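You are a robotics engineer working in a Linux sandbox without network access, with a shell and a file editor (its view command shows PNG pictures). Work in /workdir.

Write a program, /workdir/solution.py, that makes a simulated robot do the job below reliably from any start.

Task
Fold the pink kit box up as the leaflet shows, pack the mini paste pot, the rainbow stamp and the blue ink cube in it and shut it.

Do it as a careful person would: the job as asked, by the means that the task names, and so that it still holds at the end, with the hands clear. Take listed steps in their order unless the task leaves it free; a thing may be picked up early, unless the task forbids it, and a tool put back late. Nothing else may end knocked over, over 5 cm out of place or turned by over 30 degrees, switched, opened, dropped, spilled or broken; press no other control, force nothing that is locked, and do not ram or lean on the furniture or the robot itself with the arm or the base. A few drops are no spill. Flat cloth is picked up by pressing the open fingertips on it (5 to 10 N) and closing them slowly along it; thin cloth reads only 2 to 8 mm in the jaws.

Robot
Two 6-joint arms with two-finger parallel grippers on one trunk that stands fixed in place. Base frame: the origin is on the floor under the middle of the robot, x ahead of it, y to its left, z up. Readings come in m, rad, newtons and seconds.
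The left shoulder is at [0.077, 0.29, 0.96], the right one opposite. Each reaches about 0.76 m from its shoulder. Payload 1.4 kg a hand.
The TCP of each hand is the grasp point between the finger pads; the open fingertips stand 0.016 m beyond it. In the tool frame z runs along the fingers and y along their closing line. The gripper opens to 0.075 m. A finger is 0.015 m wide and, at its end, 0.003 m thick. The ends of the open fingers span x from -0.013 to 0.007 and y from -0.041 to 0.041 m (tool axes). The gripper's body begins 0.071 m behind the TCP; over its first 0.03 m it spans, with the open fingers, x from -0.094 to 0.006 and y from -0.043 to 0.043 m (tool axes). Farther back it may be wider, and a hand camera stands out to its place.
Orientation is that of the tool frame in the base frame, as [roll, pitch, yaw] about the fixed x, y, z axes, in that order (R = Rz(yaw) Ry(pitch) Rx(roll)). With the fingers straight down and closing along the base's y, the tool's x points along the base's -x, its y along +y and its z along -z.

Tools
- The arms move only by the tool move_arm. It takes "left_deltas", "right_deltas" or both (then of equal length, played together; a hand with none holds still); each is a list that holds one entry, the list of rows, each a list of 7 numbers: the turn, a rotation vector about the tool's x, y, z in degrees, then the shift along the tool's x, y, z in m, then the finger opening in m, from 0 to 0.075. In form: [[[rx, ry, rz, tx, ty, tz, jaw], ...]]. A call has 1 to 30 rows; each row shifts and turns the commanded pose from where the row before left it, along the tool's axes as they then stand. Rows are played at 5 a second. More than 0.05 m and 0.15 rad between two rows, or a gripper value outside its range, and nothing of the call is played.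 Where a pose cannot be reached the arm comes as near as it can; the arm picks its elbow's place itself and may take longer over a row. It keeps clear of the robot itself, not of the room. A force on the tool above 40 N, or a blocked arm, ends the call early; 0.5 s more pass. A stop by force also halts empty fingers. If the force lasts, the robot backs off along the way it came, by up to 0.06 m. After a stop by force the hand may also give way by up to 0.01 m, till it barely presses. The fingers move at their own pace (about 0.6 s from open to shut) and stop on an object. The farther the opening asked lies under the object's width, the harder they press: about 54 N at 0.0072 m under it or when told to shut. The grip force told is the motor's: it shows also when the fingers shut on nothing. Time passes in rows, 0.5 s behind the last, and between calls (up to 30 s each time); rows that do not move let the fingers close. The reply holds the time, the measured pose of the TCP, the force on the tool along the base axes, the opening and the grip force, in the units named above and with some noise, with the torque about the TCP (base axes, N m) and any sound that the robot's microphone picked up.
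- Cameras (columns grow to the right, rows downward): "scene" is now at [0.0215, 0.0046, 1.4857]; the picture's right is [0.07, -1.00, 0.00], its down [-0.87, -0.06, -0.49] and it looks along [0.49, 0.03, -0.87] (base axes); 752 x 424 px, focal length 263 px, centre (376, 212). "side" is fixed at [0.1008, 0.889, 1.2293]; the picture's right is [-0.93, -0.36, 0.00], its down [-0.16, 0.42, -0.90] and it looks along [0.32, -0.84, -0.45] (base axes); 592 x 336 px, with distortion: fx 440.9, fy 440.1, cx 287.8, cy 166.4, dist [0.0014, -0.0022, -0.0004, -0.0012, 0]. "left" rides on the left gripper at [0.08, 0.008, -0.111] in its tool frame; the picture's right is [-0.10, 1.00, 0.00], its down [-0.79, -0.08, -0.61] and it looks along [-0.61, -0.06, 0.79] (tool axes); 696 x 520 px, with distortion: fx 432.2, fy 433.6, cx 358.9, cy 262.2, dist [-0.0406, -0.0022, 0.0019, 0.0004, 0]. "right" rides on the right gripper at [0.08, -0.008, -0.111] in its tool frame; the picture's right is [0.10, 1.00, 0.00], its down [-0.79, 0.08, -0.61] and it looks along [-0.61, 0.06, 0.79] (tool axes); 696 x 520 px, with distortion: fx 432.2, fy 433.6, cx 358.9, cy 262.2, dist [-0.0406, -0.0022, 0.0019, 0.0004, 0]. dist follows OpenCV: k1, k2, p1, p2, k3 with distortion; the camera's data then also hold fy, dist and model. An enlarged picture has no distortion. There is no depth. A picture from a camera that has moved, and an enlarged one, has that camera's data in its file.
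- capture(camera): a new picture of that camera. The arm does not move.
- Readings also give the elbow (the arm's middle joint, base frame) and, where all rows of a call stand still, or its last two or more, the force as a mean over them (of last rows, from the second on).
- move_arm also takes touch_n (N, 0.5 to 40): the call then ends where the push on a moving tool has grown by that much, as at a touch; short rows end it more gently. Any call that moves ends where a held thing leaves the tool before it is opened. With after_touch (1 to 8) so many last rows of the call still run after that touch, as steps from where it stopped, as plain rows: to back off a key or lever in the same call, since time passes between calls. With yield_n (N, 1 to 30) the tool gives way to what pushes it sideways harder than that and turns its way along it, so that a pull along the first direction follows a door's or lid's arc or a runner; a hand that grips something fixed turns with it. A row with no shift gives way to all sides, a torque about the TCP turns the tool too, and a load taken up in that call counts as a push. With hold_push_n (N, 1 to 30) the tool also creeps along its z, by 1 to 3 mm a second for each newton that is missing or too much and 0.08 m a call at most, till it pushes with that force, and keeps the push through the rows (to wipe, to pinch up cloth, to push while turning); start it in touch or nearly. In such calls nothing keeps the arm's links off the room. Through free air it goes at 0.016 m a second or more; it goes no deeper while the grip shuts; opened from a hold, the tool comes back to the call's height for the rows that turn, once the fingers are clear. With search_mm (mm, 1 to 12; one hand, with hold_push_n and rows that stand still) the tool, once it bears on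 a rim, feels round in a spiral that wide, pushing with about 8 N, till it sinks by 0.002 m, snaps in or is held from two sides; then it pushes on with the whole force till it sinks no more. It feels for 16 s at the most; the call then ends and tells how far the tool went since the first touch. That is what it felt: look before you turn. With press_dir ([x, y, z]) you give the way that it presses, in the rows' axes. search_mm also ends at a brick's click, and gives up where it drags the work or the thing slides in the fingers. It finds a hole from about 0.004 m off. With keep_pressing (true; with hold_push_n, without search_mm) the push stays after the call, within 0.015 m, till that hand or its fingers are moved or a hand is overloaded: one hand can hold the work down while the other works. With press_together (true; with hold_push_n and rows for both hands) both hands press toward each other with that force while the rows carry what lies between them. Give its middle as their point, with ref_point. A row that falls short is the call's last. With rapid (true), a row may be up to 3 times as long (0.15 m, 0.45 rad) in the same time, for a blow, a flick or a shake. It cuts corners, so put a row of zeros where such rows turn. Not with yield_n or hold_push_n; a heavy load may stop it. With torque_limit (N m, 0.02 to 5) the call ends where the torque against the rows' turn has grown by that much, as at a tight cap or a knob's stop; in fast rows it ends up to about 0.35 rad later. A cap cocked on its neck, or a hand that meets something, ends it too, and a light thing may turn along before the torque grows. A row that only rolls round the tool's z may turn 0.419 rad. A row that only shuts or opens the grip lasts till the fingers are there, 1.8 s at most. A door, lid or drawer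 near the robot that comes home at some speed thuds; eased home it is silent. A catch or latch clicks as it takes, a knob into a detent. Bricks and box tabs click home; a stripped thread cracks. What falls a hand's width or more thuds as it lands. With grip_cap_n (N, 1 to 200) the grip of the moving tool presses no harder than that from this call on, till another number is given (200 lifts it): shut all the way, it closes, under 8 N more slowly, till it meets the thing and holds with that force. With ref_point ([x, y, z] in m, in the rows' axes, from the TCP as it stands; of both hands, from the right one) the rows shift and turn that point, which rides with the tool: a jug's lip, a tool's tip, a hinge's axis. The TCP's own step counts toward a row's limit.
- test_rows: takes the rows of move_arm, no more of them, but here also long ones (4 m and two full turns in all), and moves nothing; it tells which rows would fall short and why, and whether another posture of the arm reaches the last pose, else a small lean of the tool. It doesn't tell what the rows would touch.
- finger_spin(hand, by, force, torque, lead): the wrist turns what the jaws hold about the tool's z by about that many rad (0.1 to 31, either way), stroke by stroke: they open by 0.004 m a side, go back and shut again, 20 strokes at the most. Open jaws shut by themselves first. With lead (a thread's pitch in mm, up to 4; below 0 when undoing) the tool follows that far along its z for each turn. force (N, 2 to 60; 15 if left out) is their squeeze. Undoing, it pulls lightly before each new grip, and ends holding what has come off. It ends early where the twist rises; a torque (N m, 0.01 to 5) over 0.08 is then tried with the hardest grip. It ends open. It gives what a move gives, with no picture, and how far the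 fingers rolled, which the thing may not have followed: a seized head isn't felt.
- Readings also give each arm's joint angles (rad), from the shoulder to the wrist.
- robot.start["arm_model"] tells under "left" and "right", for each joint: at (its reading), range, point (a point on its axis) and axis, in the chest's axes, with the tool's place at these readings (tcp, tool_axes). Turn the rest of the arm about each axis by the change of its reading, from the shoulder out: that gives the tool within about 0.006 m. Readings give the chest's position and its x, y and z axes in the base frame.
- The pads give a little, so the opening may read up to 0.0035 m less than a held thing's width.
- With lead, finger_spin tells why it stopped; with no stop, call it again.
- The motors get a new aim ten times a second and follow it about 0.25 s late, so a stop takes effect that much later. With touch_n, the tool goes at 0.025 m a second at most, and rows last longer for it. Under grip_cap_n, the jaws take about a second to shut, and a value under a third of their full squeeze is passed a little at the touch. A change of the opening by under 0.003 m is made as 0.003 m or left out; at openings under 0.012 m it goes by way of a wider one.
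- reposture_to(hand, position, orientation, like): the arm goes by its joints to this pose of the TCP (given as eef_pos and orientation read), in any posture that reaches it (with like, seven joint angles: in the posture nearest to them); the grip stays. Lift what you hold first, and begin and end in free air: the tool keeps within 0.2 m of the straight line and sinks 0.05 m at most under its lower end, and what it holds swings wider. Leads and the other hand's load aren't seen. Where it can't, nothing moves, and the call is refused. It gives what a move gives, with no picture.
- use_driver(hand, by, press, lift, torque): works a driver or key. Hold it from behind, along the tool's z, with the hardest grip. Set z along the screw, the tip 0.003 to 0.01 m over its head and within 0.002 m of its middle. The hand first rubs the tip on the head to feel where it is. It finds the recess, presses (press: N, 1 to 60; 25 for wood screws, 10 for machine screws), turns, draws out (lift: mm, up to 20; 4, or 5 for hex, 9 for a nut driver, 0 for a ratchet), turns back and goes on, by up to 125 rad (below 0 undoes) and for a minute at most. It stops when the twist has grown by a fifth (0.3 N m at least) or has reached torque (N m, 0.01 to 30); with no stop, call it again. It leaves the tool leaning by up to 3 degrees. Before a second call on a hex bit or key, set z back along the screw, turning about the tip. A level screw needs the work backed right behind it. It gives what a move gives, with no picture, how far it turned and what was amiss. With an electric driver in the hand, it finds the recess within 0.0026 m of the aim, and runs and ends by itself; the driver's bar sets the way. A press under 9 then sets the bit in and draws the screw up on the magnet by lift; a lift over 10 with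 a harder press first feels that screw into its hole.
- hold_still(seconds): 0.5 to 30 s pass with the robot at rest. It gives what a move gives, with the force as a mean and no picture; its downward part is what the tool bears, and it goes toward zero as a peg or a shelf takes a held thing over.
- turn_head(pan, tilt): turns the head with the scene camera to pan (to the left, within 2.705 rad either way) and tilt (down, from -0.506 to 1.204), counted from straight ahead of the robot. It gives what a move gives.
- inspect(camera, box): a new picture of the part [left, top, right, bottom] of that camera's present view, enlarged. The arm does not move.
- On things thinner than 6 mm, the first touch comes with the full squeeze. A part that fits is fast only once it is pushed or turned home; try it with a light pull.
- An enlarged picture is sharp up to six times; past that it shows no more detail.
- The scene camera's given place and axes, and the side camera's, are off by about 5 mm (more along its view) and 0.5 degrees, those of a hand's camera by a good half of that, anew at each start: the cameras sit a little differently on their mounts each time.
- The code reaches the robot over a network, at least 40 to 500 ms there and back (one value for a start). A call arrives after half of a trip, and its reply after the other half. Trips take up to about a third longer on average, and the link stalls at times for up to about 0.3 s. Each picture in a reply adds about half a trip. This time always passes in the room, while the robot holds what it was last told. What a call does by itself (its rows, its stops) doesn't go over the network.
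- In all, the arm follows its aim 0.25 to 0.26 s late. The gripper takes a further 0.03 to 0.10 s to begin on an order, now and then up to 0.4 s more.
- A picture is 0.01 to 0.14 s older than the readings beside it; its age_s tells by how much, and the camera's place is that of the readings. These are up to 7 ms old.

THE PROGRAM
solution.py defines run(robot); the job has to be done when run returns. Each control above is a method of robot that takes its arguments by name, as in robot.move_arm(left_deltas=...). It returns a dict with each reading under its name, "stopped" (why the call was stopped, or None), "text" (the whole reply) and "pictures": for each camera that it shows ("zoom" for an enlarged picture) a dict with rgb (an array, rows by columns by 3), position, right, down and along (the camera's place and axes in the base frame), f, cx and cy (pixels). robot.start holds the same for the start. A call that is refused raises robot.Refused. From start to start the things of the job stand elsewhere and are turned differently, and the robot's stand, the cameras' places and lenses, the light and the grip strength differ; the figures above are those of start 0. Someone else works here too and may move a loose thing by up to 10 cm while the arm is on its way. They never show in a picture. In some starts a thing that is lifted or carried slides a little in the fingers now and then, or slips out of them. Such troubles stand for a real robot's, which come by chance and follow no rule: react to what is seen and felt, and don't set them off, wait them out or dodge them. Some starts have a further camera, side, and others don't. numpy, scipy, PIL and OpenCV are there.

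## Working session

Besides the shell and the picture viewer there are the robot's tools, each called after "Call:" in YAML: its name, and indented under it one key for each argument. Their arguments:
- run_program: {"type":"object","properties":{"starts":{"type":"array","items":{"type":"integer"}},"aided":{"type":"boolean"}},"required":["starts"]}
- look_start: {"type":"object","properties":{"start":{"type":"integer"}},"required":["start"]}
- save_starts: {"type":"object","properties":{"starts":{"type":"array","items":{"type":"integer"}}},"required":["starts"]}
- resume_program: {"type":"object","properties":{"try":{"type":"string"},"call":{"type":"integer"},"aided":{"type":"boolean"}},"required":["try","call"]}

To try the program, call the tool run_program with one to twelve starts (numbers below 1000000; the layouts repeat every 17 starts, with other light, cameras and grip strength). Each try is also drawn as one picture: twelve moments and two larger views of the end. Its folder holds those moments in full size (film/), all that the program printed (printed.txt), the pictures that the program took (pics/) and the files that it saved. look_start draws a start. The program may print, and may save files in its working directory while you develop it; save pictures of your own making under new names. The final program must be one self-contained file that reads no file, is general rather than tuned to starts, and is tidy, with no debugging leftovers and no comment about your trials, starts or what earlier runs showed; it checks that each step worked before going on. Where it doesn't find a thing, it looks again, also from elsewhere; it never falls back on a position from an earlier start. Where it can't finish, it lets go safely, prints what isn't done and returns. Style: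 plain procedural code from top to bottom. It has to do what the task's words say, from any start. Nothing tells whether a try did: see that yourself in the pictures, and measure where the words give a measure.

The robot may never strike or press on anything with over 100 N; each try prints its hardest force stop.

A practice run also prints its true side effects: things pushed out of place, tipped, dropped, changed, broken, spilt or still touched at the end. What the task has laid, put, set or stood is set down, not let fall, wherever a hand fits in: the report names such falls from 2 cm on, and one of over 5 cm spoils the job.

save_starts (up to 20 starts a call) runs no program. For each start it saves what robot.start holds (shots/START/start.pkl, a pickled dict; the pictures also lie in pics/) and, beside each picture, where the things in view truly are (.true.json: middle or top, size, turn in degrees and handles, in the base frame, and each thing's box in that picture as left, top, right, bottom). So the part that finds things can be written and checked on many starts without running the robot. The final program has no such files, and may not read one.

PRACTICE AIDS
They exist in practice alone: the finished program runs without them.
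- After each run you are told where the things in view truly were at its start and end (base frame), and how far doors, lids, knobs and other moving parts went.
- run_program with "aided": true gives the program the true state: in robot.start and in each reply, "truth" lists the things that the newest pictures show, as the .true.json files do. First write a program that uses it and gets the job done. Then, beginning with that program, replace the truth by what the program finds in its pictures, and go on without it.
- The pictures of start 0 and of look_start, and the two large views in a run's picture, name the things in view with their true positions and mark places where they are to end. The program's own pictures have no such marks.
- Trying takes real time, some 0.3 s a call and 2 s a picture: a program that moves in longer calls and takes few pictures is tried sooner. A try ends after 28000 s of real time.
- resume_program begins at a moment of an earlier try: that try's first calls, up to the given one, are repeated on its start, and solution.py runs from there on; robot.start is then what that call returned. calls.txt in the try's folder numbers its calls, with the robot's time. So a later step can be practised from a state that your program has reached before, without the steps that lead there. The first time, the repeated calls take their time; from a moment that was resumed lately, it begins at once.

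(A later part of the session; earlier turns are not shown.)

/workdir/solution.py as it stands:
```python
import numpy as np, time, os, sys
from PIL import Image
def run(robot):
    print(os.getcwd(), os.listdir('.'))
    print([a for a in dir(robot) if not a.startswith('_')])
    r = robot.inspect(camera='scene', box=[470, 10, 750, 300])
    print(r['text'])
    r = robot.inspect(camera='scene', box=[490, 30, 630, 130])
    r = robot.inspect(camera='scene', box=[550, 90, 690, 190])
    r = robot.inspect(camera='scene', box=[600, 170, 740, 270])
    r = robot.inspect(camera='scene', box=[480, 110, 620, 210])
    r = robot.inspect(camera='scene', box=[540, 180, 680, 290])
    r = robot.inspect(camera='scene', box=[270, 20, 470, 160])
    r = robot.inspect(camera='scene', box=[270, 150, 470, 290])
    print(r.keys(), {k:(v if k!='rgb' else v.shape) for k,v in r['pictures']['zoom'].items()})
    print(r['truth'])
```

View /tmp/leaf.png

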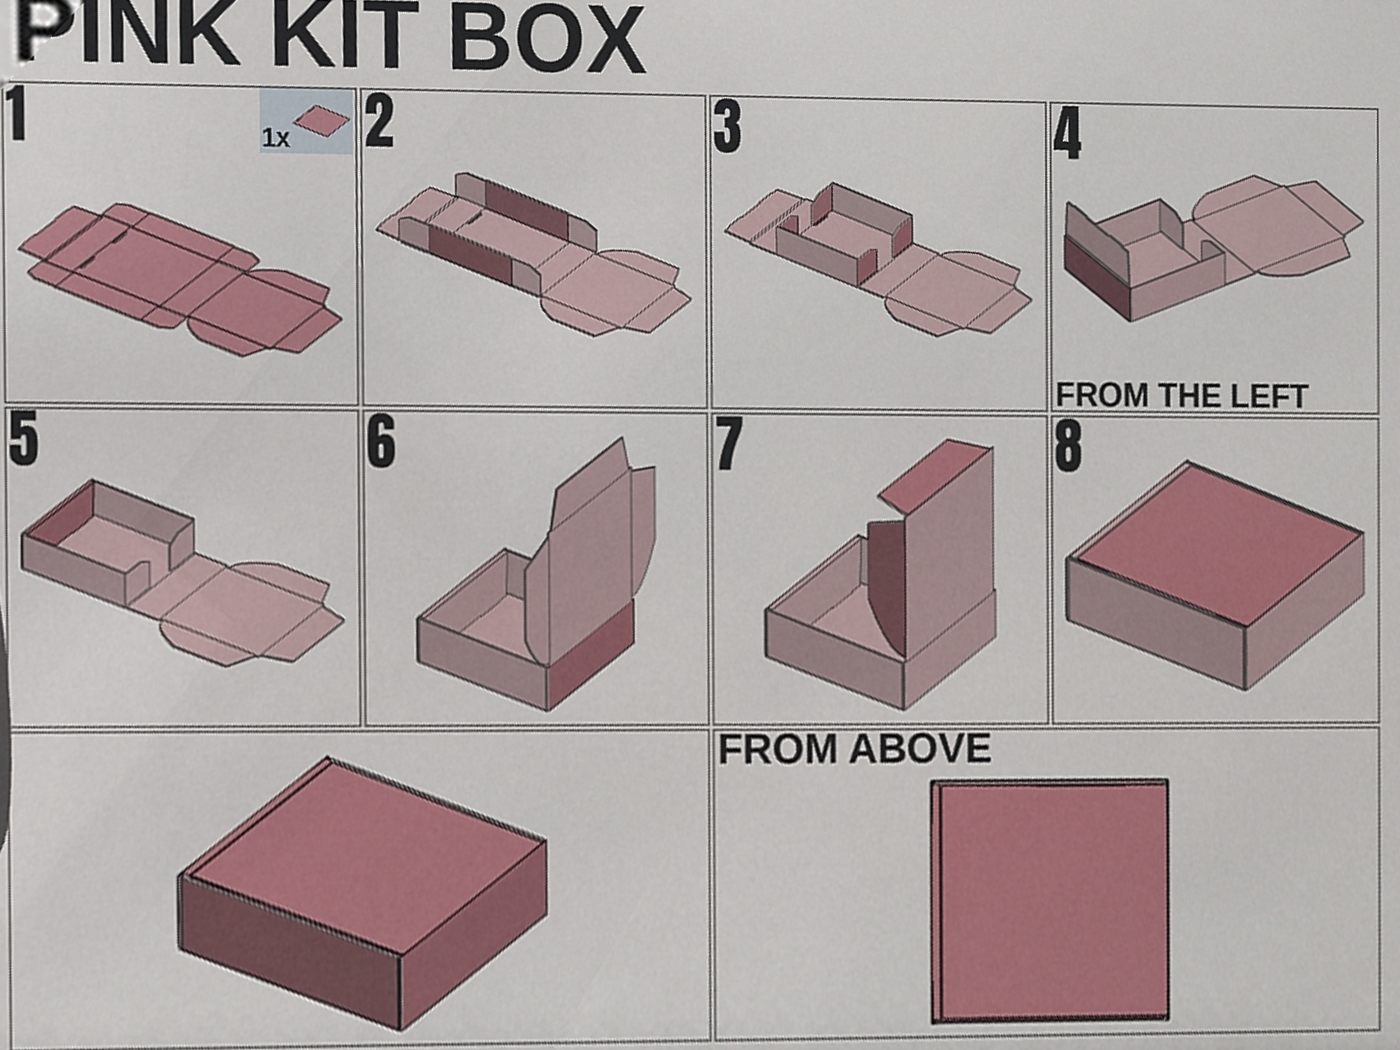

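```bash
cd /workdir; cat > geo.py <<'E'
import json,glob,sys,numpy as np
np.set_printoptions(precision=4,suppress=True,linewidth=200)
acc={}
for s in range(17):
    th={}
    for f in glob.glob(f'shots/{s}/pics/*.true.json'):
        for t in json.load(open(f))['things']:
            th.setdefault(t['name'],t)
    b=th['pink kit box']; c=np.array(b['centre'])
    # refine yaw
    v=None
    a=np.radians(b['yaw'])
    if 'pink kit box lid' in th and 'pink kit box inner wall' in th:
        v=np.array(th['pink kit box lid']['pivot'])-th['pink kit box inner wall']['pivot']
        a=np.arctan2(v[1],v[0])-np.pi/2
    R=np.array([[np.cos(a),-np.sin(a),0],[np.sin(a),np.cos(a),0],[0,0,1]])
    for n,t in th.items():
        if 'moves' in t:
            acc.setdefault(n,[]).append(np.r_[R.T@(t['centre']-c),R.T@(t['pivot']-c),R.T@t['axis'],R.T@(t['handles'][0]-c) if 'handles' in t else [0,0,0],t['shut_open']])
    bd=th['black project board']
    print(s,round(np.degrees(a),1),'board in box',R.T@(bd['centre']-c),bd['yaw']+90-np.degrees(a), [ (R.T@(th[n]['centre']-c))[:2].round(3).tolist() for n in ['mini paste pot','rainbow stamp','blue ink cube']])
for n,v in acc.items(): print(n[13:].ljust(18),len(v),np.mean(v,0)[[0,1,3,4,6,7,9,10,12,13]])
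E
python3 geo.py
python3 -c "
from PIL import Image
W=Image.new('RGB',(752*2,424))
for i,k in enumerate([7,8]): W.paste(Image.open(f'runs/002_start16/pics/00{k}_zoom.png'),(i*752,0))
W.save('/tmp/a.png')"
```

```text
0 33.6 board in box [ 0.0474 -0.0099 -0.005 ] 12.42406734200108 [[-0.071, -0.26], [-0.027, -0.355], [0.238, -0.218]]
1 -1.0 board in box [ 0.0058  0.0111 -0.005 ] 0.0 [[0.075, -0.321], [0.004, -0.327], [-0.135, -0.326]]
2 47.5 board in box [ 0.0047  0.0111 -0.005 ] -0.4768992606516491 [[0.128, -0.203], [-0.123, -0.194], [0.051, -0.291]]
3 47.0 board in box [ 0.0046  0.0112 -0.005 ] 0.0 [[0.148, -0.239], [-0.09, -0.34], [-0.151, -0.213]]
4 45.0 board in box [ 0.0057  0.0113 -0.005 ] 0.0 [[-0.075, -0.27], [-0.132, -0.191], [0.136, -0.26]]
5 0.2 board in box [ 0.005  0.012 -0.005] -0.20609903738413238 [[-0.167, -0.285], [0.101, -0.342], [-0.106, -0.197]]
6 -0.6 board in box [ 0.0059  0.0121 -0.005 ] 0.6182757795166999 [[0.007, -0.326], [0.027, -0.236], [0.137, -0.331]]
7 -4.0 board in box [ 0.0252 -0.0444 -0.005 ] 5.0 [[-0.051, -0.435], [0.007, -0.357], [-0.121, -0.326]]
8 2.0 board in box [ 0.0261 -0.0249 -0.005 ] -1.0 [[-0.056, -0.39], [0.049, -0.281], [0.159, -0.233]]
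9 -3.0 board in box [-0.004  -0.0393 -0.005 ] 5.0 [[0.187, -0.276], [0.198, -0.346], [-0.08, -0.41]]
10 41.0 board in box [ 0.0171 -0.0626 -0.005 ] 4.0 [[0.082, -0.224], [-0.134, -0.298], [0.012, -0.371]]
11 2.3 board in box [ 0.0055  0.0118 -0.005 ] -0.26591713531238526 [[-0.031, -0.255], [-0.1, -0.325], [0.176, -0.314]]
12 1.0 board in box [ 0.0578 -0.013  -0.005 ] 0.0 [[0.232, -0.283], [0.157, -0.241], [-0.096, -0.315]]
13 44.0 board in box [ 0.0055  0.0114 -0.005 ] 0.0 [[0.004, -0.329], [-0.036, -0.235], [-0.153, -0.212]]
14 47.0 board in box [ 0.0054  0.0118 -0.005 ] 0.0 [[-0.143, -0.236], [0.015, -0.35], [0.172, -0.258]]
15 -2.0 board in box [ 0.0046  0.0112 -0.005 ] 0.0 [[0.116, -0.361], [0.169, -0.296], [-0.124, -0.359]]
16 43.7 board in box [ 0.0054  0.0114 -0.005 ] 0.3118877825041082 [[-0.141, -0.193], [0.139, -0.189], [0.112, -0.295]]
left front ear     16 [-0.107  -0.1113 -0.1076 -0.0821 -1.0005  0.0006 -0.0962 -0.134  90.      0.    ]
inner wall         15 [-0.0001 -0.1669 -0.0002 -0.1413 -1.0002  0.0007 -0.0002 -0.1846 90.      0.    ]
wall top           17 [ 0.     -0.1391 -0.0001 -0.1366 -1.0004  0.0011  0.      0.     90.      0.    ]
front wall         16 [ 0.     -0.1105 -0.     -0.0845 -1.0002  0.0011  0.      0.     90.      0.    ]
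back wall          17 [ 0.0001  0.1109 -0.      0.0846  1.0004 -0.0011  0.      0.     90.      0.    ]
right side         16 [ 0.1071  0.      0.0809 -0.     -0.0012 -1.0004  0.      0.     90.      0.    ]
right back ear     13 [ 0.107   0.1098  0.1076  0.0822  1.0003 -0.0014  0.1028  0.1312 90.      0.    ]
left side          16 [-0.1071  0.0002 -0.081   0.0001  0.0012  1.0006  0.      0.     90.      0.    ]
left back ear      16 [-0.1065  0.1101 -0.1073  0.0825  1.0006 -0.0012 -0.096   0.1314 90.      0.    ]
lid                8 [ 0.0002  0.2179  0.0001  0.1369  1.0004 -0.0013  0.      0.     90.      0.    ]
right front ear    11 [ 0.1067 -0.1115  0.1073 -0.0824 -1.0002  0.0013  0.1023 -0.1345 90.      0.    ]
left lid wing      4 [-0.0981  0.2218 -0.0773  0.2183  0.0006  1.0012 -0.1143  0.2342 90.      0.    ]
right lid wing     3 [ 0.0981  0.2217  0.0777  0.218  -0.0021 -1.0005  0.115   0.2338 90.      0.    ]
```

View /tmp/a.png

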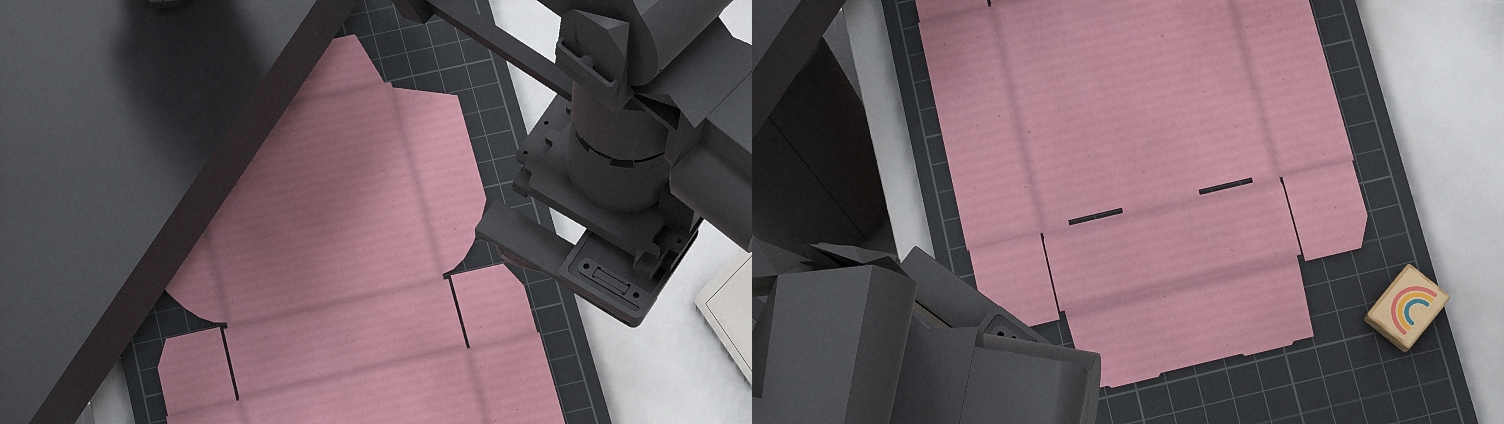

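```bash
mkdir -p /workdir/dev; cd /workdir; cat > dev/base0.py <<'E'
import numpy as np, cv2, pickle, json
from scipy.spatial.transform import Rotation as Ro
np.set_printoptions(precision=4, suppress=True, linewidth=200)
H = ('left', 'right')
S = {}
LOG = []
def T(R, p):
    M = np.eye(4); M[:3, :3] = R; M[:3, 3] = p; return M
def pose(r, h):
    return T(Ro.from_euler('xyz', r[h + '_orientation']).as_matrix(), r[h + '_eef_pos'])
def rot(ax, deg):
    return Ro.from_rotvec(np.array(ax, float) / np.linalg.norm(ax) * np.radians(deg)).as_matrix()
DOWN = np.diag([-1., 1, -1])
def init(robot):
    S['robot'] = robot; S['r'] = robot.start
    S['cmd'] = {h: pose(robot.start, h) for h in H}
    S['jaw'] = {h: robot.start[h + '_finger_gap'] for h in H}
def rows(A, B, n, jaw):
    rv = Ro.from_matrix(A[:3, :3].T @ B[:3, :3]).as_rotvec(); out = []; P = A
    for i in range(1, n + 1):
        Q = T(A[:3, :3] @ Ro.from_rotvec(rv * i / n).as_matrix(), A[:3, 3] + (B[:3, 3] - A[:3, 3]) * i / n)
        D = np.linalg.inv(P) @ Q; P = Q
        out.append([*np.degrees(Ro.from_matrix(D[:3, :3]).as_rotvec()), *D[:3, 3], jaw])
    return [[float(x) for x in r] for r in out]
def go(step=0.03, turn=0.12, jaw={}, kw={}, **tg):
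    n = 1
    for h, B in tg.items():
        A = S['cmd'][h]
        n = max(n, int(np.ceil(np.linalg.norm(B[:3, 3] - A[:3, 3]) / step)), int(np.ceil(Ro.from_matrix(A[:3, :3].T @ B[:3, :3]).magnitude() / turn)))
    S['jaw'].update(jaw)
    rr = {h: rows(S['cmd'][h], B, n, min(0.075, max(0, S['jaw'][h]))) for h, B in tg.items()}
    for i in range(0, n, 30):
        r = S['robot'].move_arm(**{h + '_deltas': [v[i:i + 30]] for h, v in rr.items()}, **kw)
        if r['stopped']: print('STOPPED', r['stopped']); break
    S['cmd'].update(tg); S['r'] = r
    return r
def err(h):
    A, B = S['cmd'][h], pose(S['r'], h)
    return (B[:3, 3] - A[:3, 3]) * 1000, np.degrees(Ro.from_matrix(B[:3, :3] @ A[:3, :3].T).as_rotvec())
E
cat dev/base0.py > solution.py; cat >> solution.py <<'E'
def run(robot):
    init(robot)
    r = go(left=T(DOWN, [0.25, 0.45, 1.05]), right=T(DOWN, [0.25, -0.45, 1.05]))
    print(r['text']); print(r.keys(), r['pictures'].keys()); print(err('left'), err('right'))
    for k in range(3):
        r = go(left=S['cmd']['left']); print(err('left'), err('right'))
    r = robot.capture(camera='scene'); print(r['text'], r.keys())
    print(r['truth'])
    for b in [[380,50,520,140],[350,110,490,200],[300,170,440,260],[280,210,420,300]]:
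        robot.inspect(camera='scene', box=b)
    # gripper views
    r = go(left=T(rot([1,0,0],-90)@DOWN, [0.45, 0.0, 1.0]))
    print(err('left'), r['left_joint angles'])
    robot.capture(camera='scene'); robot.capture(camera='side')
    print(robot.test_rows(left_deltas=[[[0,0,0,0,0,0.5,0.075]]])['text'])
E
```

```text
(no output)
```

Call:
run_program:
  starts: [11]
  aided: true

```text
start 11: the program ran to its end; ended at 13 s after 13 calls; force stops 0; side effects: none; picture: runs/003_start11/film.png
truly, at the start (base frame, m): pink kit box middle [0.469, 0.011, 0.739], turned 2.0 degrees; mini paste pot middle [0.448, -0.245, 0.752], turned -18.0 degrees; pink kit box inside top [0.469, 0.012, 0.74], turned 2.0 degrees; rainbow stamp middle [0.382, -0.318, 0.749], turned 5.0 degrees; blue ink cube middle [0.657, -0.296, 0.746], turned 145.0 degrees; pink kit box left back ear middle [0.359, 0.117, 0.739], turned to 0.0 degrees (shut 90.0, open 0.0); pink kit box left side middle [0.362, 0.007, 0.739], turned to -0.0 degrees (shut 90.0, open 0.0); pink kit box left lid wing middle [0.363, 0.229, 0.739], turned to 0.0 degrees (shut 90.0, open 0.0); pink kit box left front ear middle [0.367, -0.104, 0.739], turned to -0.0 degrees (shut 90.0, open 0.0); pink kit box back wall middle [0.465, 0.122, 0.739], turned to -0.0 degrees (shut 90.0, open 0.0); black project board middle [0.474, 0.023, 0.734], turned -88.0 degrees; pink kit box lid middle [0.461, 0.229, 0.739], turned to 0.0 degrees (shut 90.0, open 0.0); pink kit box front wall middle [0.474, -0.099, 0.739], turned to -0.0 degrees (shut 90.0, open 0.0); pink kit box wall top middle [0.475, -0.128, 0.739], turned to -0.0 degrees (shut 90.0, open 0.0); pink kit box inner wall middle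 [0.476, -0.156, 0.739], turned to 0.0 degrees (shut 90.0, open 0.0); pink kit box right back ear middle [0.572, 0.125, 0.739], turned to 0.0 degrees (shut 90.0, open 0.0)
truly, at the end (base frame, m): pink kit box middle [0.469, 0.011, 0.739], turned 2.0 degrees; mini paste pot middle [0.448, -0.245, 0.752], turned -18.0 degrees; pink kit box inside top [0.469, 0.012, 0.74], turned 2.0 degrees; rainbow stamp middle [0.382, -0.318, 0.749], turned 5.0 degrees; blue ink cube middle [0.657, -0.296, 0.746], turned 145.0 degrees; pink kit box front wall middle [0.474, -0.099, 0.739], turned to -0.0 degrees (shut 90.0, open 0.0); pink kit box wall top middle [0.475, -0.128, 0.739], turned to -0.0 degrees (shut 90.0, open 0.0); pink kit box inner wall middle [0.476, -0.156, 0.739], turned to 0.0 degrees (shut 90.0, open 0.0); pink kit box right front ear middle [0.58, -0.096, 0.739], turned to -0.0 degrees (shut 90.0, open 0.0); pink kit box left front ear middle [0.367, -0.104, 0.739], turned to -0.0 degrees (shut 90.0, open 0.0); black project board middle [0.474, 0.023, 0.734], turned -88.0 degrees; pink kit box right side middle [0.576, 0.015, 0.739], turned to -0.0 degrees (shut 90.0, open 0.0); pink kit box left side middle [0.362, 0.007, 0.739], turned to -0.0 degrees (shut 90.0, open 0.0); pink kit box back wall middle [0.465, 0.122, 0.739], turned to -0.0 degrees (shut 90.0, open 0.0); pink kit box right back ear middle [0.572, 0.125, 0.739], turned to 0.0 degrees (shut 90.0, open 0.0); pink kit box left back ear middle [0.359, 0.117, 0.739], turned to 0.0 degrees (shut 90.0, open 0.0)
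truly, parts that move: pink kit box left back ear turns from 90 (shut) to 0 (open) degrees: 0 at the start, 0 to 0 on the way, 0 at the end; pink kit box left side turns from 90 (shut) to 0 (open) degrees: -0 at the start, -0 to -0 on the way, -0 at the end; pink kit box left lid wing turns from 90 (shut) to 0 (open) degrees: 0 at the start, 0 to 0 on the way, 0 at the end; pink kit box left front ear turns from 90 (shut) to 0 (open) degrees: -0 at the start, -0 to -0 on the way, -0 at the end; pink kit box back wall turns from 90 (shut) to 0 (open) degrees: -0 at the start, -0 to -0 on the way, -0 at the end; pink kit box lid turns from 90 (shut) to 0 (open) degrees: 0 at the start, 0 to 0 on the way, 0 at the end; pink kit box front wall turns from 90 (shut) to 0 (open) degrees: -0 at the start, -0 to -0 on the way, -0 at the end; pink kit box wall top turns from 90 (shut) to 0 (open) degrees: -0 at the start, -0 to -0 on the way, -0 at the end
, {'name': 'mini paste pot', 'centre': [0.448, -0.245, 0.752], 'size': [0.04, 0.04, 0.028], 'yaw': -18.0, 'tilt': 0, 'foot_top_z': [0.738, 0.766]}, {'name': 'pink kit box inside', 'top': [0.469, 0.012, 0.74], 'size': [0.136, 0.136], 'yaw': 2.0}, {'name': 'rainbow stamp', 'centre': [0.382, -0.318, 0.749], 'size': [0.045, 0.035, 0.022], 'yaw': 5.0, 'tilt': 0, 'foot_top_z': [0.738, 0.76]}, {'name': 'blue ink cube', 'centre': [0.657, -0.296, 0.746], 'size': [0.035, 0.035, 0.02], 'yaw': 145.0, 'tilt': 14, 'foot_top_z': [0.73, 0.761]}, {'name': 'pink kit box left lid wing', 'centre': [0.363, 0.229, 0.739], 'handles': [[0.346, 0.241, 0.739]], 'moves': 'turns', 'axis': [-0.04, 1.0, 0.0], 'pivot': [0.384, 0.226, 0.739], 'now': 0.0, 'shut_open': [90.0, 0.0]}, {'name': 'pink kit box lid flap', 'centre': [0.457, 0.332, 0.739], 'handles': [[0.457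, 0.347, 0.739]], 'moves': 'turns', 'axis': [1.0, 0.04, 0.0], 'pivot': [0.458, 0.31, 0.739], 'now': 0.0, 'shut_open': [90.0, 0.0]}, {'name': 'pink kit box lid', 'centre': [0.461, 0.229, 0.739], 'moves': 'turns', 'axis': [1.0, 0.04, 0.0], 'pivot': [0.464, 0.148, 0.739], 'now': 0.0, 'shut_open': [90.0, 0.0]}, {'name': 'pink kit box left back ear', 'centre': [0.359, 0.117, 0.739], 'handles': [[0.368, 0.139, 0.739]], 'moves': 'turns', 'axis': [1.0, 0.04, 0.0], 'pivot': [0.359, 0.089, 0.739], 'now': 0.0, 'shut_open': [90.0, 0.0]}, {'name': 'pink kit box back wall', 'centre': [0.465, 0.122, 0.739], 'moves': 'turns', 'axis': [1.0, 0.04, 0.0], 'pivot': [0.466, 0.096, 0.739], 'now': -0.0, 'shut_open': [90.0, 0.0]}, {'name': 'pink kit box left front ear', 'centre': [0.367, -0.104, 0.739], 'handles': [[0.378, -0.126, 0.739]], 'moves': 'turns', 'axis': [-1.0, -0.04, 0.0], 'pivot': [0.365, -0.075, 0.739], 'now': -0.0, 'shut_open': [90.0, 0.0]}, {'name': 'pink kit box right lid wing', 'centre': [0.559, 0.236, 0.739], 'handles': [[0.575, 0.249, 0.739]], 'moves': 'turns', 'axis': [0.04, -1.0, 0.0], 'pivot': [0.539, 0.232, 0.739], 'now': 0.0, 'shut_open': [90.0, 0.0]}, {'name': 'pink kit box inner wall', 'centre': [0.476, -0.156, 0.739], 'handles': [[0.476, -0.173, 0.739]], 'moves': 'turns', 'axis': [-1.0, -0.04, 0.0], 'pivot': [0.475, -0.13, 0.739], 'now': 0.0, 'shut_open': [90.0, 0.0]}]
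(array([  2.2, -85.8, -15.5]), array([-0.2175, -0.2865,  0.0228])) [0.466, 0.829, 0.0, 1.641, -0.904, 0.466, 1.571]
left hand would fall short: row 1 (row 1: the arm is stretched; short by 0.299 m and 0.0 rad; no clear posture reaches the last pose from here)
```

```bash
cd /workdir; cut -c1-400 runs/003_start11/printed.txt; cat runs/003_start11/calls.txt; ls runs/003_start11/pics | grep png | tr '\n' ' '
cat > dev/cam.py <<'E'
import numpy as np, cv2, json
def load(png):
    j=json.load(open(png[:-4]+'.json')); j['rgb']=cv2.imread(png)[:,:,::-1].copy()
    for k in ('position','right','down','along'): j[k]=np.array(j[k])
    return j
def project(p,X):
    Xc=(np.asarray(X)-p['position'])@np.array([p['right'],p['down'],p['along']]).T
    x=Xc[...,0]/Xc[...,2]; y=Xc[...,1]/Xc[...,2]
    if 'dist' in p:
        k1,k2,p1,p2,k3=p['dist']; r2=np.minimum(x*x+y*y,3); g=1+k1*r2+k2*r2**2+k3*r2**3
        x,y=x*g+2*p1*x*y+p2*(r2+2*x*x), y*g+p1*(r2+2*y*y)+2*p2*x*y
    return np.stack([x*p['f']+p['cx'],y*p.get('fy',p['f'])+p['cy']],-1)
def montage(files,out,cols=2,scale=1.0,labels=None):
    ims=[cv2.imread(f) if isinstance(f,str) else f for f in files]
    ims=[cv2.resize(i,None,fx=scale,fy=scale,interpolation=cv2.INTER_AREA) for i in ims]
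    h=max(i.shape[0] for i in ims); w=max(i.shape[1] for i in ims)
    W=np.zeros((h*((len(ims)+cols-1)//cols),w*cols,3),np.uint8)
    for k,i in enumerate(ims):
        W[k//cols*h:k//cols*h+i.shape[0],k%cols*w:k%cols*w+i.shape[1]]=i
        t=labels[k] if labels else (files[k].split('/')[-1][:-4] if isinstance(files[k],str) else '')
        cv2.putText(W,t,(k%cols*w+3,k//cols*h+14),0,0.45,(0,0,255),1)
    cv2.imwrite(out,W)
E
python3 -c "
import sys; sys.path.insert(0,'dev')
from cam import *
import glob
a=np.radians(2.3); R=np.array([[np.cos(a),-np.sin(a),0],[np.sin(a),np.cos(a),0],[0,0,1]])
u,v=np.meshgrid(np.arange(-0.22,0.38,0.0004),np.arange(-0.16,0.16,0.0004))
X=np.stack([v,u,0*u],-1)@R.T+[0.469,0.011,0.7395]
out=np.zeros(u.shape+(3,),np.uint8)
for f in [x for x in sorted(glob.glob('runs/003_start11/pics/*.png')) if 'scene' in x][1:2]+sorted(glob.glob('runs/003_start11/pics/*zoom.png')):
    p=load(f); uv=project(p,X).astype(np.float32); w=cv2.remap(p['rgb'],uv[...,0],uv[...,1],cv2.INTER_CUBIC); m=(uv[...,0]>3)&(uv[...,0]<748)&(uv[...,1]>3)&(uv[...,1]<420); out[m]=w[m]
cv2.imwrite('/tmp/a.png',out[:,:,::-1])
"
```

```text
time_s: 2.9
left_eef_pos: [0.2537, 0.3632, 1.0272]
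left_orientation: [3.135, 0.009, 3.14]
left_force: [-1.5, -0.4, -1.1]
left_moment: [0.06, -0.02, 0.04]
left_finger_gap: 0.0751
left_finger_force: 0.1
left_joint angles: [-0.257, -0.094, 0.0, 1.726, 1.501, 1.576, -0.258]
left_elbow: [0.0551, 0.2991, 1.2229]
right_eef_pos: [0.2573, -0.4065, 1.0341]
right_orientation: [-3.14, 0.012, 3.136]
right_force: [-2.5, 1.9, -2.4]
right_moment: [-0.02, -0.05, -0.04]
right_finger_gap: 0.0751
right_finger_force: 0.0
right_joint angles: [-0.419, -0.023, 0.0, 1.63, 1.524, 1.567, -0.415]
right_elbow: [0.0731, -0.3059, 1.2239]
right hand out of reach, approached as far as the arm can: row 11 (row 11: joint 4 at its end (1 is at the shoulder); short by 0.008 m and 0.0 rad)
left joints allow a turn about the tool's z of: [1.222, -1.92]
right joints allow a turn about the tool's z of: [1.92, -0.873]
chest position: [-0.0001, 0.0002, 0.96]
chest axes: [[1.0, 0.0, 0.0], [0.0, 1.0, 0.0], [0.0, 0.0, 1.0]]
dict_keys(['stopped', 'text', 'time_s', 'left_eef_pos', 'left_orientation', 'left_force', 'left_moment', 'left_finger_gap', 'left_finger_force', 'left_joint angles', 'left_elbow', 'right_eef_pos', 'right_orientation', 'right_force', 'right_moment', 'right_finger_gap', 'right_finger_force', 'right_joint angles', 'right_elbow', 'right hand out of reach, approached as far as the arm can', "left joint
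(array([  3.7, -86.8, -22.8]), array([ 0.3773, -0.516 , -0.0896])) (array([  7.3,  43.5, -15.9]), array([-0.0932, -0.6873, -0.321 ]))
(array([  3.7, -86.8, -22.8]), array([ 0.3773, -0.516 , -0.0896])) (array([  7.7,  43.3, -15.9]), array([-0.0932, -0.6873, -0.321 ]))
(array([  3.7, -86.8, -22.7]), array([ 0.3773, -0.516 , -0.0896])) (array([  7.8,  43.2, -15.9]), array([-0.0935, -0.8019, -0.3211]))
(array([  3.8, -86.7, -22.7]), array([ 0.3773, -0.516 , -0.0896])) (array([  7.8,  43.2, -15.8]), array([-0.0935, -0.8019, -0.3211]))
taken dict_keys(['stopped', 'text', 'taken', 'truth', 'pictures'])
[{'name': 'pink kit box', 'centre': [0.469, 0.011, 0.739], 'size': [0.162, 0.169, 0.002], 'yaw': 2.0, 'tilt': 0, 'foot_top_z': [0.738, 0.74]}, {'name': 'mini paste pot', 'centre': [0.448, -0.245, 0.752], 'size': [0.04, 0.04, 0.028], 'yaw': -18.0, 'tilt': 0, 'foot_top_z': [0.738, 0.766]}, {'name': 'pink kit box inside', 'top': [0.469, 0.012, 0.74], 'size': [0.136, 0.136], 'yaw': 2.0}, {'name': 'rai
(array([  2.2, -85.8, -15.5]), array([-0.2175, -0.2865,  0.0228])) [0.466, 0.829, 0.0, 1.641, -0.904, 0.466, 1.571]
left hand would fall short: row 1 (row 1: the arm is stretched; short by 0.299 m and 0.0 rad; no clear posture reaches the last pose from here)
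1 2.9 s move_arm
2 3.9 s move_arm
3 4.9 s move_arm
4 5.9 s move_arm
5 6.1 s capture
6 6.6 s inspect
7 7.0 s inspect
8 7.4 s inspect
9 7.8 s inspect
10 12.1 s move_arm
11 12.4 s capture
12 12.8 s capture
13 13.2 s test_rows
000_left.png 000_right.png 000_scene.png 000_side.png 006_scene.png 007_zoom.png 008_zoom.png 009_zoom.png 010_zoom.png 013_scene.png 014_side.png 
```

View /tmp/a.png

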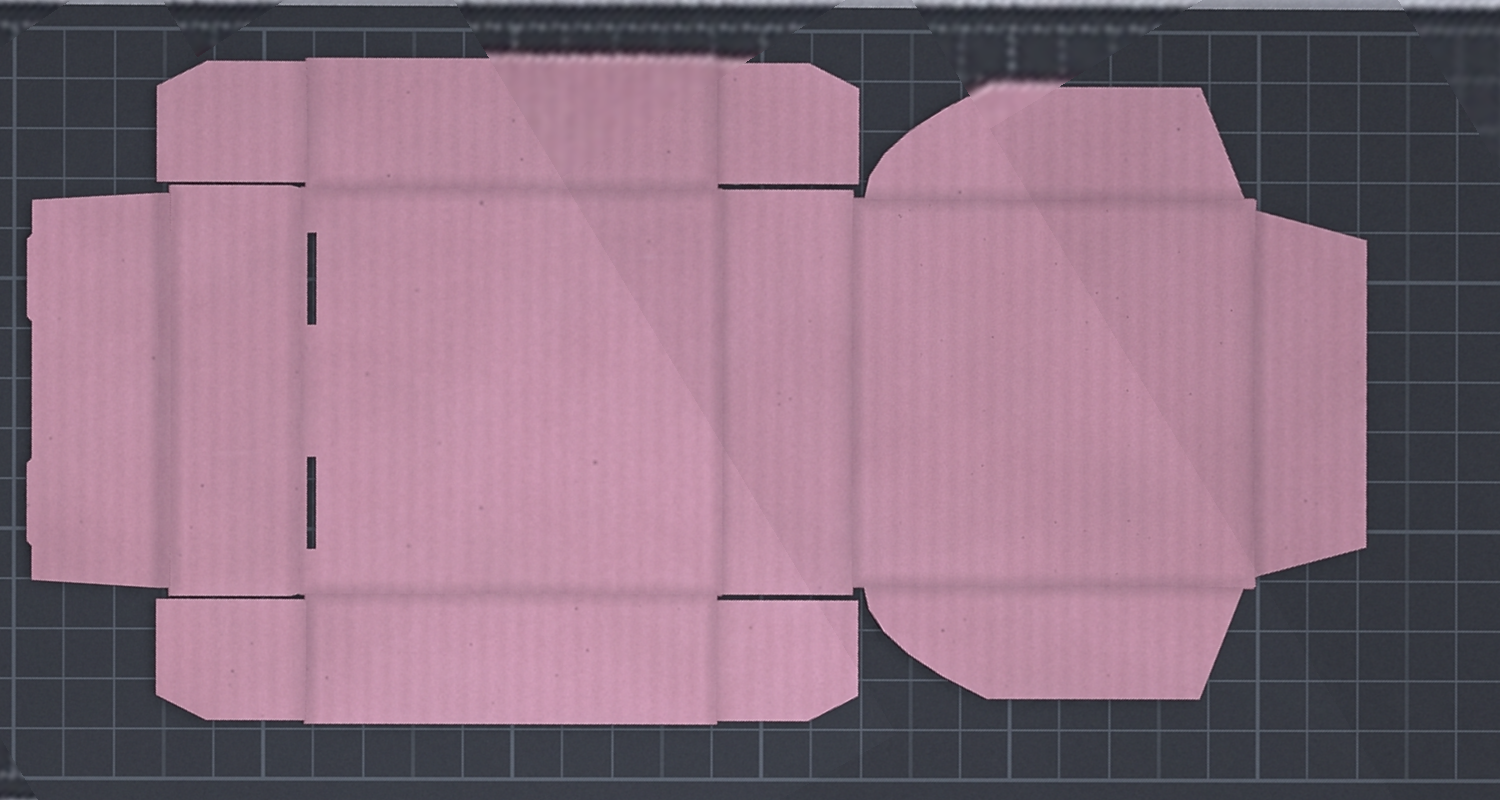

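```bash
cd /workdir; cat > dev/kin.py <<'E'
import numpy as np, pickle
from scipy.spatial.transform import Rotation as Ro
np.set_printoptions(precision=4, suppress=True, linewidth=200)
IDX=[0,1,3,4,5,6]
def rodr(a,t):
    K=np.array([[0,-a[2],a[1]],[a[2],0,-a[0]],[-a[1],a[0],0]])
    return np.eye(3)+np.sin(t)*K+(1-np.cos(t))*K@K
def make(start,h):
    m=start['arm_model'][h]; c=np.array(start['chest position'])
    ax=np.array(m['axis'])[IDX]; ax/=np.linalg.norm(ax,axis=1)[:,None]
    M=np.eye(4); M[:3,:3]=Ro.from_matrix(np.array(m['tool_axes']).T).as_matrix(); M[:3,3]=m['tcp']+c
    return dict(at=np.array(m['at'])[IDX],rng=np.array(m['range'])[IDX],pt=np.array(m['point'])[IDX]+c,ax=ax,M=M)
def fk(m,q,full=False):
    R=np.eye(3); p=np.zeros(3); P=[];A=[]
    for i in range(6):
        P.append(R@m['pt'][i]+p); A.append(R@m['ax'][i])
        Ri=rodr(m['ax'][i],q[i]-m['at'][i]); p=p+R@(m['pt'][i]-Ri@m['pt'][i]); R=R@Ri
    M=np.eye(4); M[:3,:3]=R@m['M'][:3,:3]; M[:3,3]=R@m['M'][:3,3]+p
    return (M,np.array(P),np.array(A)) if full else M
if __name__=='__main__':
    for s in (11,0):
      d=pickle.load(open(f'shots/{s}/start.pkl','rb'))
      for h in ('left','right'):
        m=make(d,h)
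        M,P,A=fk(m,np.array([0,0,np.pi/2,0,np.pi/2,0]),True); print(h); print(np.c_[P,A]); print(M)
    m=make(d,'left')
    print(fk(m,np.array([-0.257, -0.094, 1.726, 1.501, 1.576, -0.258])))
    print(fk(m,np.array([0.466, 0.829, 1.641, -0.904, 0.466, 1.571])))
E
python3 dev/kin.py
```

```text
left
[[ 0.0599  0.3002  0.9191  0.      0.     -1.    ]
 [ 0.0799  0.3001  0.96    0.      1.      0.    ]
 [ 0.0799  0.3002  1.224   0.      1.      0.    ]
 [ 0.3249  0.3001  1.284   0.      1.      0.    ]
 [ 0.3989  0.3002  1.3235 -0.0001 -0.      1.    ]
 [ 0.4342  0.3002  1.284  -1.     -0.0001 -0.0001]]
[[ 0.0001 -0.      1.      0.5652]
 [ 0.0001  1.      0.      0.3002]
 [-1.      0.0001  0.0001  1.24  ]
 [ 0.      0.      0.      1.    ]]
right
[[ 0.0599 -0.2998  0.9191  0.      0.      1.    ]
 [ 0.0799 -0.2998  0.96   -0.0001  1.      0.    ]
 [ 0.0799 -0.2998  1.224  -0.0001  1.      0.    ]
 [ 0.3249 -0.2998  1.284  -0.0001  1.      0.    ]
 [ 0.399  -0.2997  1.3235 -0.0001 -0.     -1.    ]
 [ 0.4342 -0.2997  1.2841  1.      0.     -0.    ]]
[[-0.0001 -0.      1.      0.5652]
 [ 0.0001  1.      0.     -0.2997]
 [-1.      0.0001 -0.0001  1.24  ]
 [ 0.      0.      0.      1.    ]]
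left
[[ 0.06    0.2999  0.9191  0.      0.     -1.    ]
 [ 0.08    0.2999  0.96   -0.0001  1.      0.    ]
 [ 0.08    0.2999  1.224  -0.0001  1.     -0.    ]
 [ 0.325   0.2999  1.284  -0.0001  1.     -0.    ]
 [ 0.399   0.3     1.3235  0.     -0.      1.    ]
 [ 0.4343  0.2999  1.2839 -1.     -0.0001  0.0001]]
[[-0.0001 -0.0001  1.      0.5653]
 [-0.      1.      0.0001  0.2999]
 [-1.     -0.     -0.0001  1.2399]
 [ 0.      0.      0.      1.    ]]
right
[[ 0.06   -0.3001  0.9191  0.      0.      1.    ]
 [ 0.08   -0.3     0.96   -0.      1.      0.    ]
 [ 0.0801 -0.3001  1.224  -0.      1.      0.    ]
 [ 0.325  -0.3001  1.2839 -0.      1.     -0.    ]
 [ 0.399  -0.3001  1.3235  0.0001  0.     -1.    ]
 [ 0.4342 -0.3001  1.2839  1.     -0.      0.    ]]
[[ 0.     -0.      1.      0.5653]
 [ 0.      1.      0.     -0.3001]
 [-1.      0.      0.      1.2399]
 [ 0.      0.      0.      1.    ]]
[[-1.      0.0008  0.0069  0.2532]
 [ 0.0009  1.      0.0072  0.3631]
 [-0.0069  0.0072 -1.      1.0271]
 [ 0.      0.      0.      1.    ]]
[[-1.      0.004   0.0001  0.452 ]
 [-0.0001 -0.0021 -1.     -0.0856]
 [-0.004  -1.      0.0021  0.9844]
 [ 0.      0.      0.      1.    ]]
```

```bash
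cd /workdir; python3 -c "
import sys; sys.path.insert(0,'dev')
from cam import *
montage(['runs/003_start11/pics/014_side.png','runs/003_start11/pics/013_scene.png','shots/4/pics/000_side.png','shots/11/pics/000_left.png'],'/tmp/a.png')"
```

```text
(no output)
```

View /tmp/a.png

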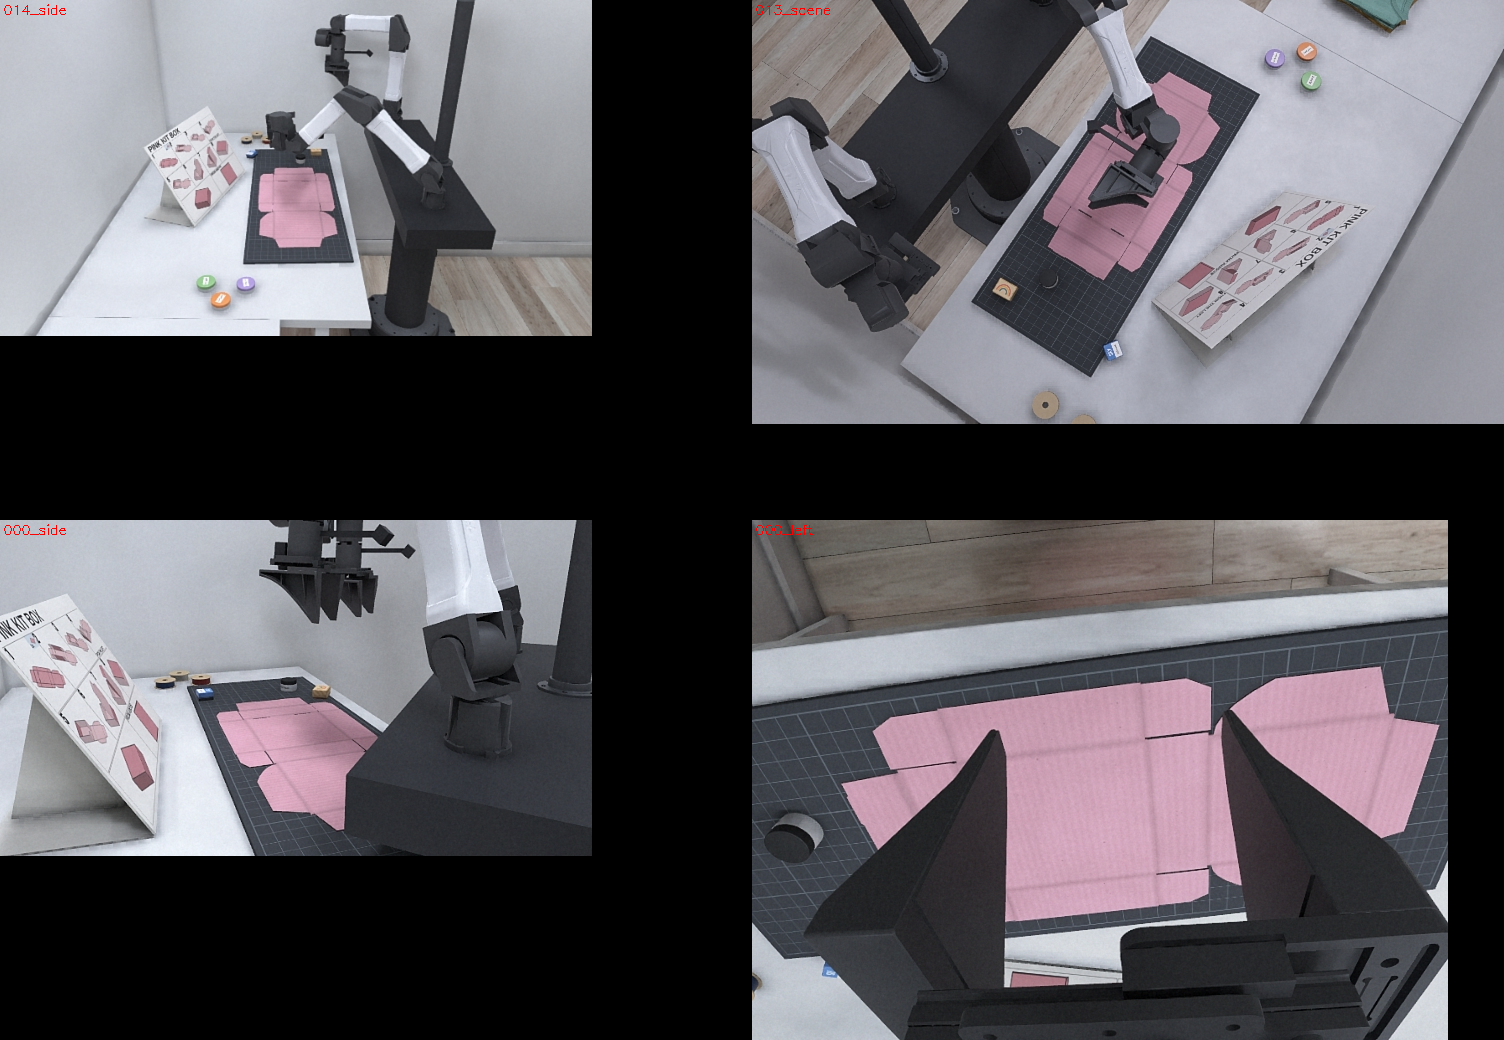

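```bash
cd /workdir; cat dev/base0.py > solution.py; cat >> solution.py <<'E'
def zoom(robot, cam, X, half):
    p = robot.start['pictures'][cam]
    Xc = (np.array(X) - p['position']) @ np.array([p['right'], p['down'], p['along']]).T
    u, v = Xc[0] / Xc[2] * p['f'] + p['cx'], Xc[1] / Xc[2] * p['f'] + p['cy']
    hh = half / Xc[2] * p['f']; h, w = p['rgb'].shape[:2]; hw = hh * w / h
    return robot.inspect(camera=cam, box=[int(max(0, u - hw)), int(max(0, v - hh)), int(min(w, u + hw)), int(min(h, v + hh))])
def run(robot):
    init(robot)
    go(right=T(DOWN, [0.15, -0.5, 1.0]))
    c = robot.start['pictures']['side']['position']
    P = np.array([0.36, 0.33, 0.93])
    a0 = np.degrees(np.arctan2(c[1] - P[1], c[0] - P[0]))
    out = []
    for jaw in (0.075, 0.0):
        for a in (-90, -180, -45):
            R = rot([0, 0, 1], a0 + a) @ DOWN
            r = go(left=T(R, P + R @ [0.044, 0, 0]), jaw={'left': jaw}); r = go(left=S['cmd']['left'])
            M = pose(r, 'left'); out.append(M)
            zoom(robot, 'side', M[:3, 3] + M[:3, :3] @ [-0.02, 0, -0.07], 0.11)
            zoom(robot, 'side', M[:3, 3] + M[:3, :3] @ [-0.0, 0, -0.02], 0.045)
        robot.capture(camera='left')
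        robot.inspect(camera='left', box=[200, 130, 520, 370])
    pickle.dump(out, open('out.pkl', 'wb'))
E
```

```text
(no output)
```

Call:
run_program:
  starts: [4]

```text
start 4: the program ran to its end; ended at 32 s after 29 calls; force stops 0; side effects: none; picture: runs/004_start4/film.png
truly, at the start (base frame, m): pink kit box middle [0.399, 0.065, 0.739], turned 45.0 degrees; mini paste pot middle [0.537, -0.179, 0.752], turned 156.0 degrees; pink kit box inside top [0.398, 0.066, 0.74], turned 45.0 degrees; rainbow stamp middle [0.441, -0.163, 0.749], turned 101.0 degrees; blue ink cube middle [0.679, -0.023, 0.748], turned 138.0 degrees; pink kit box back wall middle [0.321, 0.144, 0.739], turned to -0.0 degrees (shut 90.0, open 0.0); pink kit box left front ear middle [0.402, -0.089, 0.739], turned to -0.0 degrees (shut 90.0, open 0.0); pink kit box left back ear middle [0.246, 0.068, 0.739], turned to 0.0 degrees (shut 90.0, open 0.0); black project board middle [0.395, 0.077, 0.734], turned -45.0 degrees; pink kit box left side middle [0.323, -0.01, 0.739], turned to -0.0 degrees (shut 90.0, open 0.0); pink kit box right back ear middle [0.397, 0.218, 0.739], turned to 0.0 degrees (shut 90.0, open 0.0); pink kit box lid middle [0.246, 0.219, 0.739], turned to 0.0 degrees (shut 90.0, open 0.0); pink kit box right side middle [0.475, 0.141, 0.739], turned to -0.0 degrees (shut 90.0, open 0.0); pink kit box left lid wing middle [0.173, 0.153, 0.739], turned to 0.0 degrees (shut 90.0, open 0.0); pink kit box right lid wing middle [0.312, 0.291, 0.739], turned to 0.0 degrees (shut 90.0, open 0.0); pink kit box wall top middle [0.498, -0.033, 0.739], turned to -0.0 degrees (shut 90.0, open 0.0)
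truly, at the end (base frame, m): pink kit box middle [0.399, 0.065, 0.739], turned 45.0 degrees; mini paste pot middle [0.537, -0.179, 0.752], turned 156.0 degrees; pink kit box inside top [0.398, 0.066, 0.74], turned 45.0 degrees; rainbow stamp middle [0.441, -0.163, 0.749], turned 101.0 degrees; blue ink cube middle [0.679, -0.023, 0.748], turned 138.0 degrees; pink kit box right lid wing middle [0.312, 0.291, 0.739], turned to 0.0 degrees (shut 90.0, open 0.0); pink kit box right back ear middle [0.397, 0.218, 0.739], turned to 0.0 degrees (shut 90.0, open 0.0); pink kit box lid middle [0.246, 0.219, 0.739], turned to 0.0 degrees (shut 90.0, open 0.0); pink kit box back wall middle [0.321, 0.144, 0.739], turned to -0.0 degrees (shut 90.0, open 0.0); pink kit box lid flap middle [0.173, 0.292, 0.739], turned to 0.0 degrees (shut 90.0, open 0.0); pink kit box right side middle [0.475, 0.141, 0.739], turned to -0.0 degrees (shut 90.0, open 0.0); box leaflet middle [0.606, 0.355, 0.863], turned -49.0 degrees; black project board middle [0.395, 0.077, 0.734], turned -45.0 degrees; pink kit box left lid wing middle [0.173, 0.153, 0.739], turned to 0.0 degrees (shut 90.0, open 0.0); pink kit box left back ear middle [0.246, 0.068, 0.739], turned to 0.0 degrees (shut 90.0, open 0.0); pink kit box left side middle [0.323, -0.01, 0.739], turned to -0.0 degrees (shut 90.0, open 0.0)
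truly, parts that move: pink kit box back wall turns from 90 (shut) to 0 (open) degrees: -0 at the start, -0 to -0 on the way, -0 at the end; pink kit box left front ear turns from 90 (shut) to 0 (open) degrees: -0 at the start, -0 to -0 on the way, -0 at the end; pink kit box left back ear turns from 90 (shut) to 0 (open) degrees: 0 at the start, 0 to 0 on the way, 0 at the end; pink kit box left side turns from 90 (shut) to 0 (open) degrees: -0 at the start, -0 to -0 on the way, -0 at the end; pink kit box right back ear turns from 90 (shut) to 0 (open) degrees: 0 at the start, 0 to 0 on the way, 0 at the end; pink kit box lid turns from 90 (shut) to 0 (open) degrees: 0 at the start, 0 to 0 on the way, 0 at the end; pink kit box right side turns from 90 (shut) to 0 (open) degrees: -0 at the start, -0 to -0 on the way, -0 at the end; pink kit box left lid wing turns from 90 (shut) to 0 (open) degrees: 0 at the start, 0 to 0 on the way, 0 at the end
```

```bash
cd /workdir; cat > /tmp/g.py <<'E'
import sys; sys.path.insert(0,'dev')
from cam import *
import glob,pickle
fs=sorted(glob.glob('runs/004_start4/pics/*zoom.png')); print(fs)
Ms=pickle.load(open('runs/004_start4/out.pkl','rb'))
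ims=[]
# rectify on plane through tool
for k,(i,ax) in enumerate([(0,0),(2,1),(7,0),(9,1)]):
    M=Ms[[0,1,3,4][k]]; p=load(fs[i])
    a,z=np.meshgrid(np.arange(-0.13,0.11,0.0004) if ax==0 else np.arange(-0.12,0.12,0.0004),np.arange(-0.16,0.04,0.0004))
    L=np.zeros(a.shape+(3,)); L[...,ax]=a; L[...,2]=z
    uv=project(p,L@M[:3,:3].T+M[:3,3]).astype(np.float32)
    w=cv2.remap(p['rgb'][:,:,::-1],uv[...,0],uv[...,1],cv2.INTER_CUBIC)
    w=(255*(w/255.)**0.55).astype(np.uint8)
    for g in np.arange(-0.16,0.13,0.02):
        x=int((g-a[0,0])/0.0004); y=int((g+0.16)/0.0004); c=(0,0,255) if abs(g)<1e-6 else (255,200,0)
        cv2.line(w,(x,0),(x,600),c,1); cv2.line(w,(0,y),(700,y),c,1)
    ims.append(w)
montage(ims,'/tmp/a.png')
montage([(255*(cv2.imread(fs[i])/255.)**0.55).astype(np.uint8) for i in (1,3,8,10,6,13)],'/tmp/b.png')
E
python3 /tmp/g.py
```

```text
['runs/004_start4/pics/005_zoom.png', 'runs/004_start4/pics/006_zoom.png', 'runs/004_start4/pics/010_zoom.png', 'runs/004_start4/pics/011_zoom.png', 'runs/004_start4/pics/015_zoom.png', 'runs/004_start4/pics/016_zoom.png', 'runs/004_start4/pics/018_zoom.png', 'runs/004_start4/pics/021_zoom.png', 'runs/004_start4/pics/022_zoom.png', 'runs/004_start4/pics/026_zoom.png', 'runs/004_start4/pics/027_zoom.png', 'runs/004_start4/pics/031_zoom.png', 'runs/004_start4/pics/032_zoom.png', 'runs/004_start4/pics/034_zoom.png']
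```

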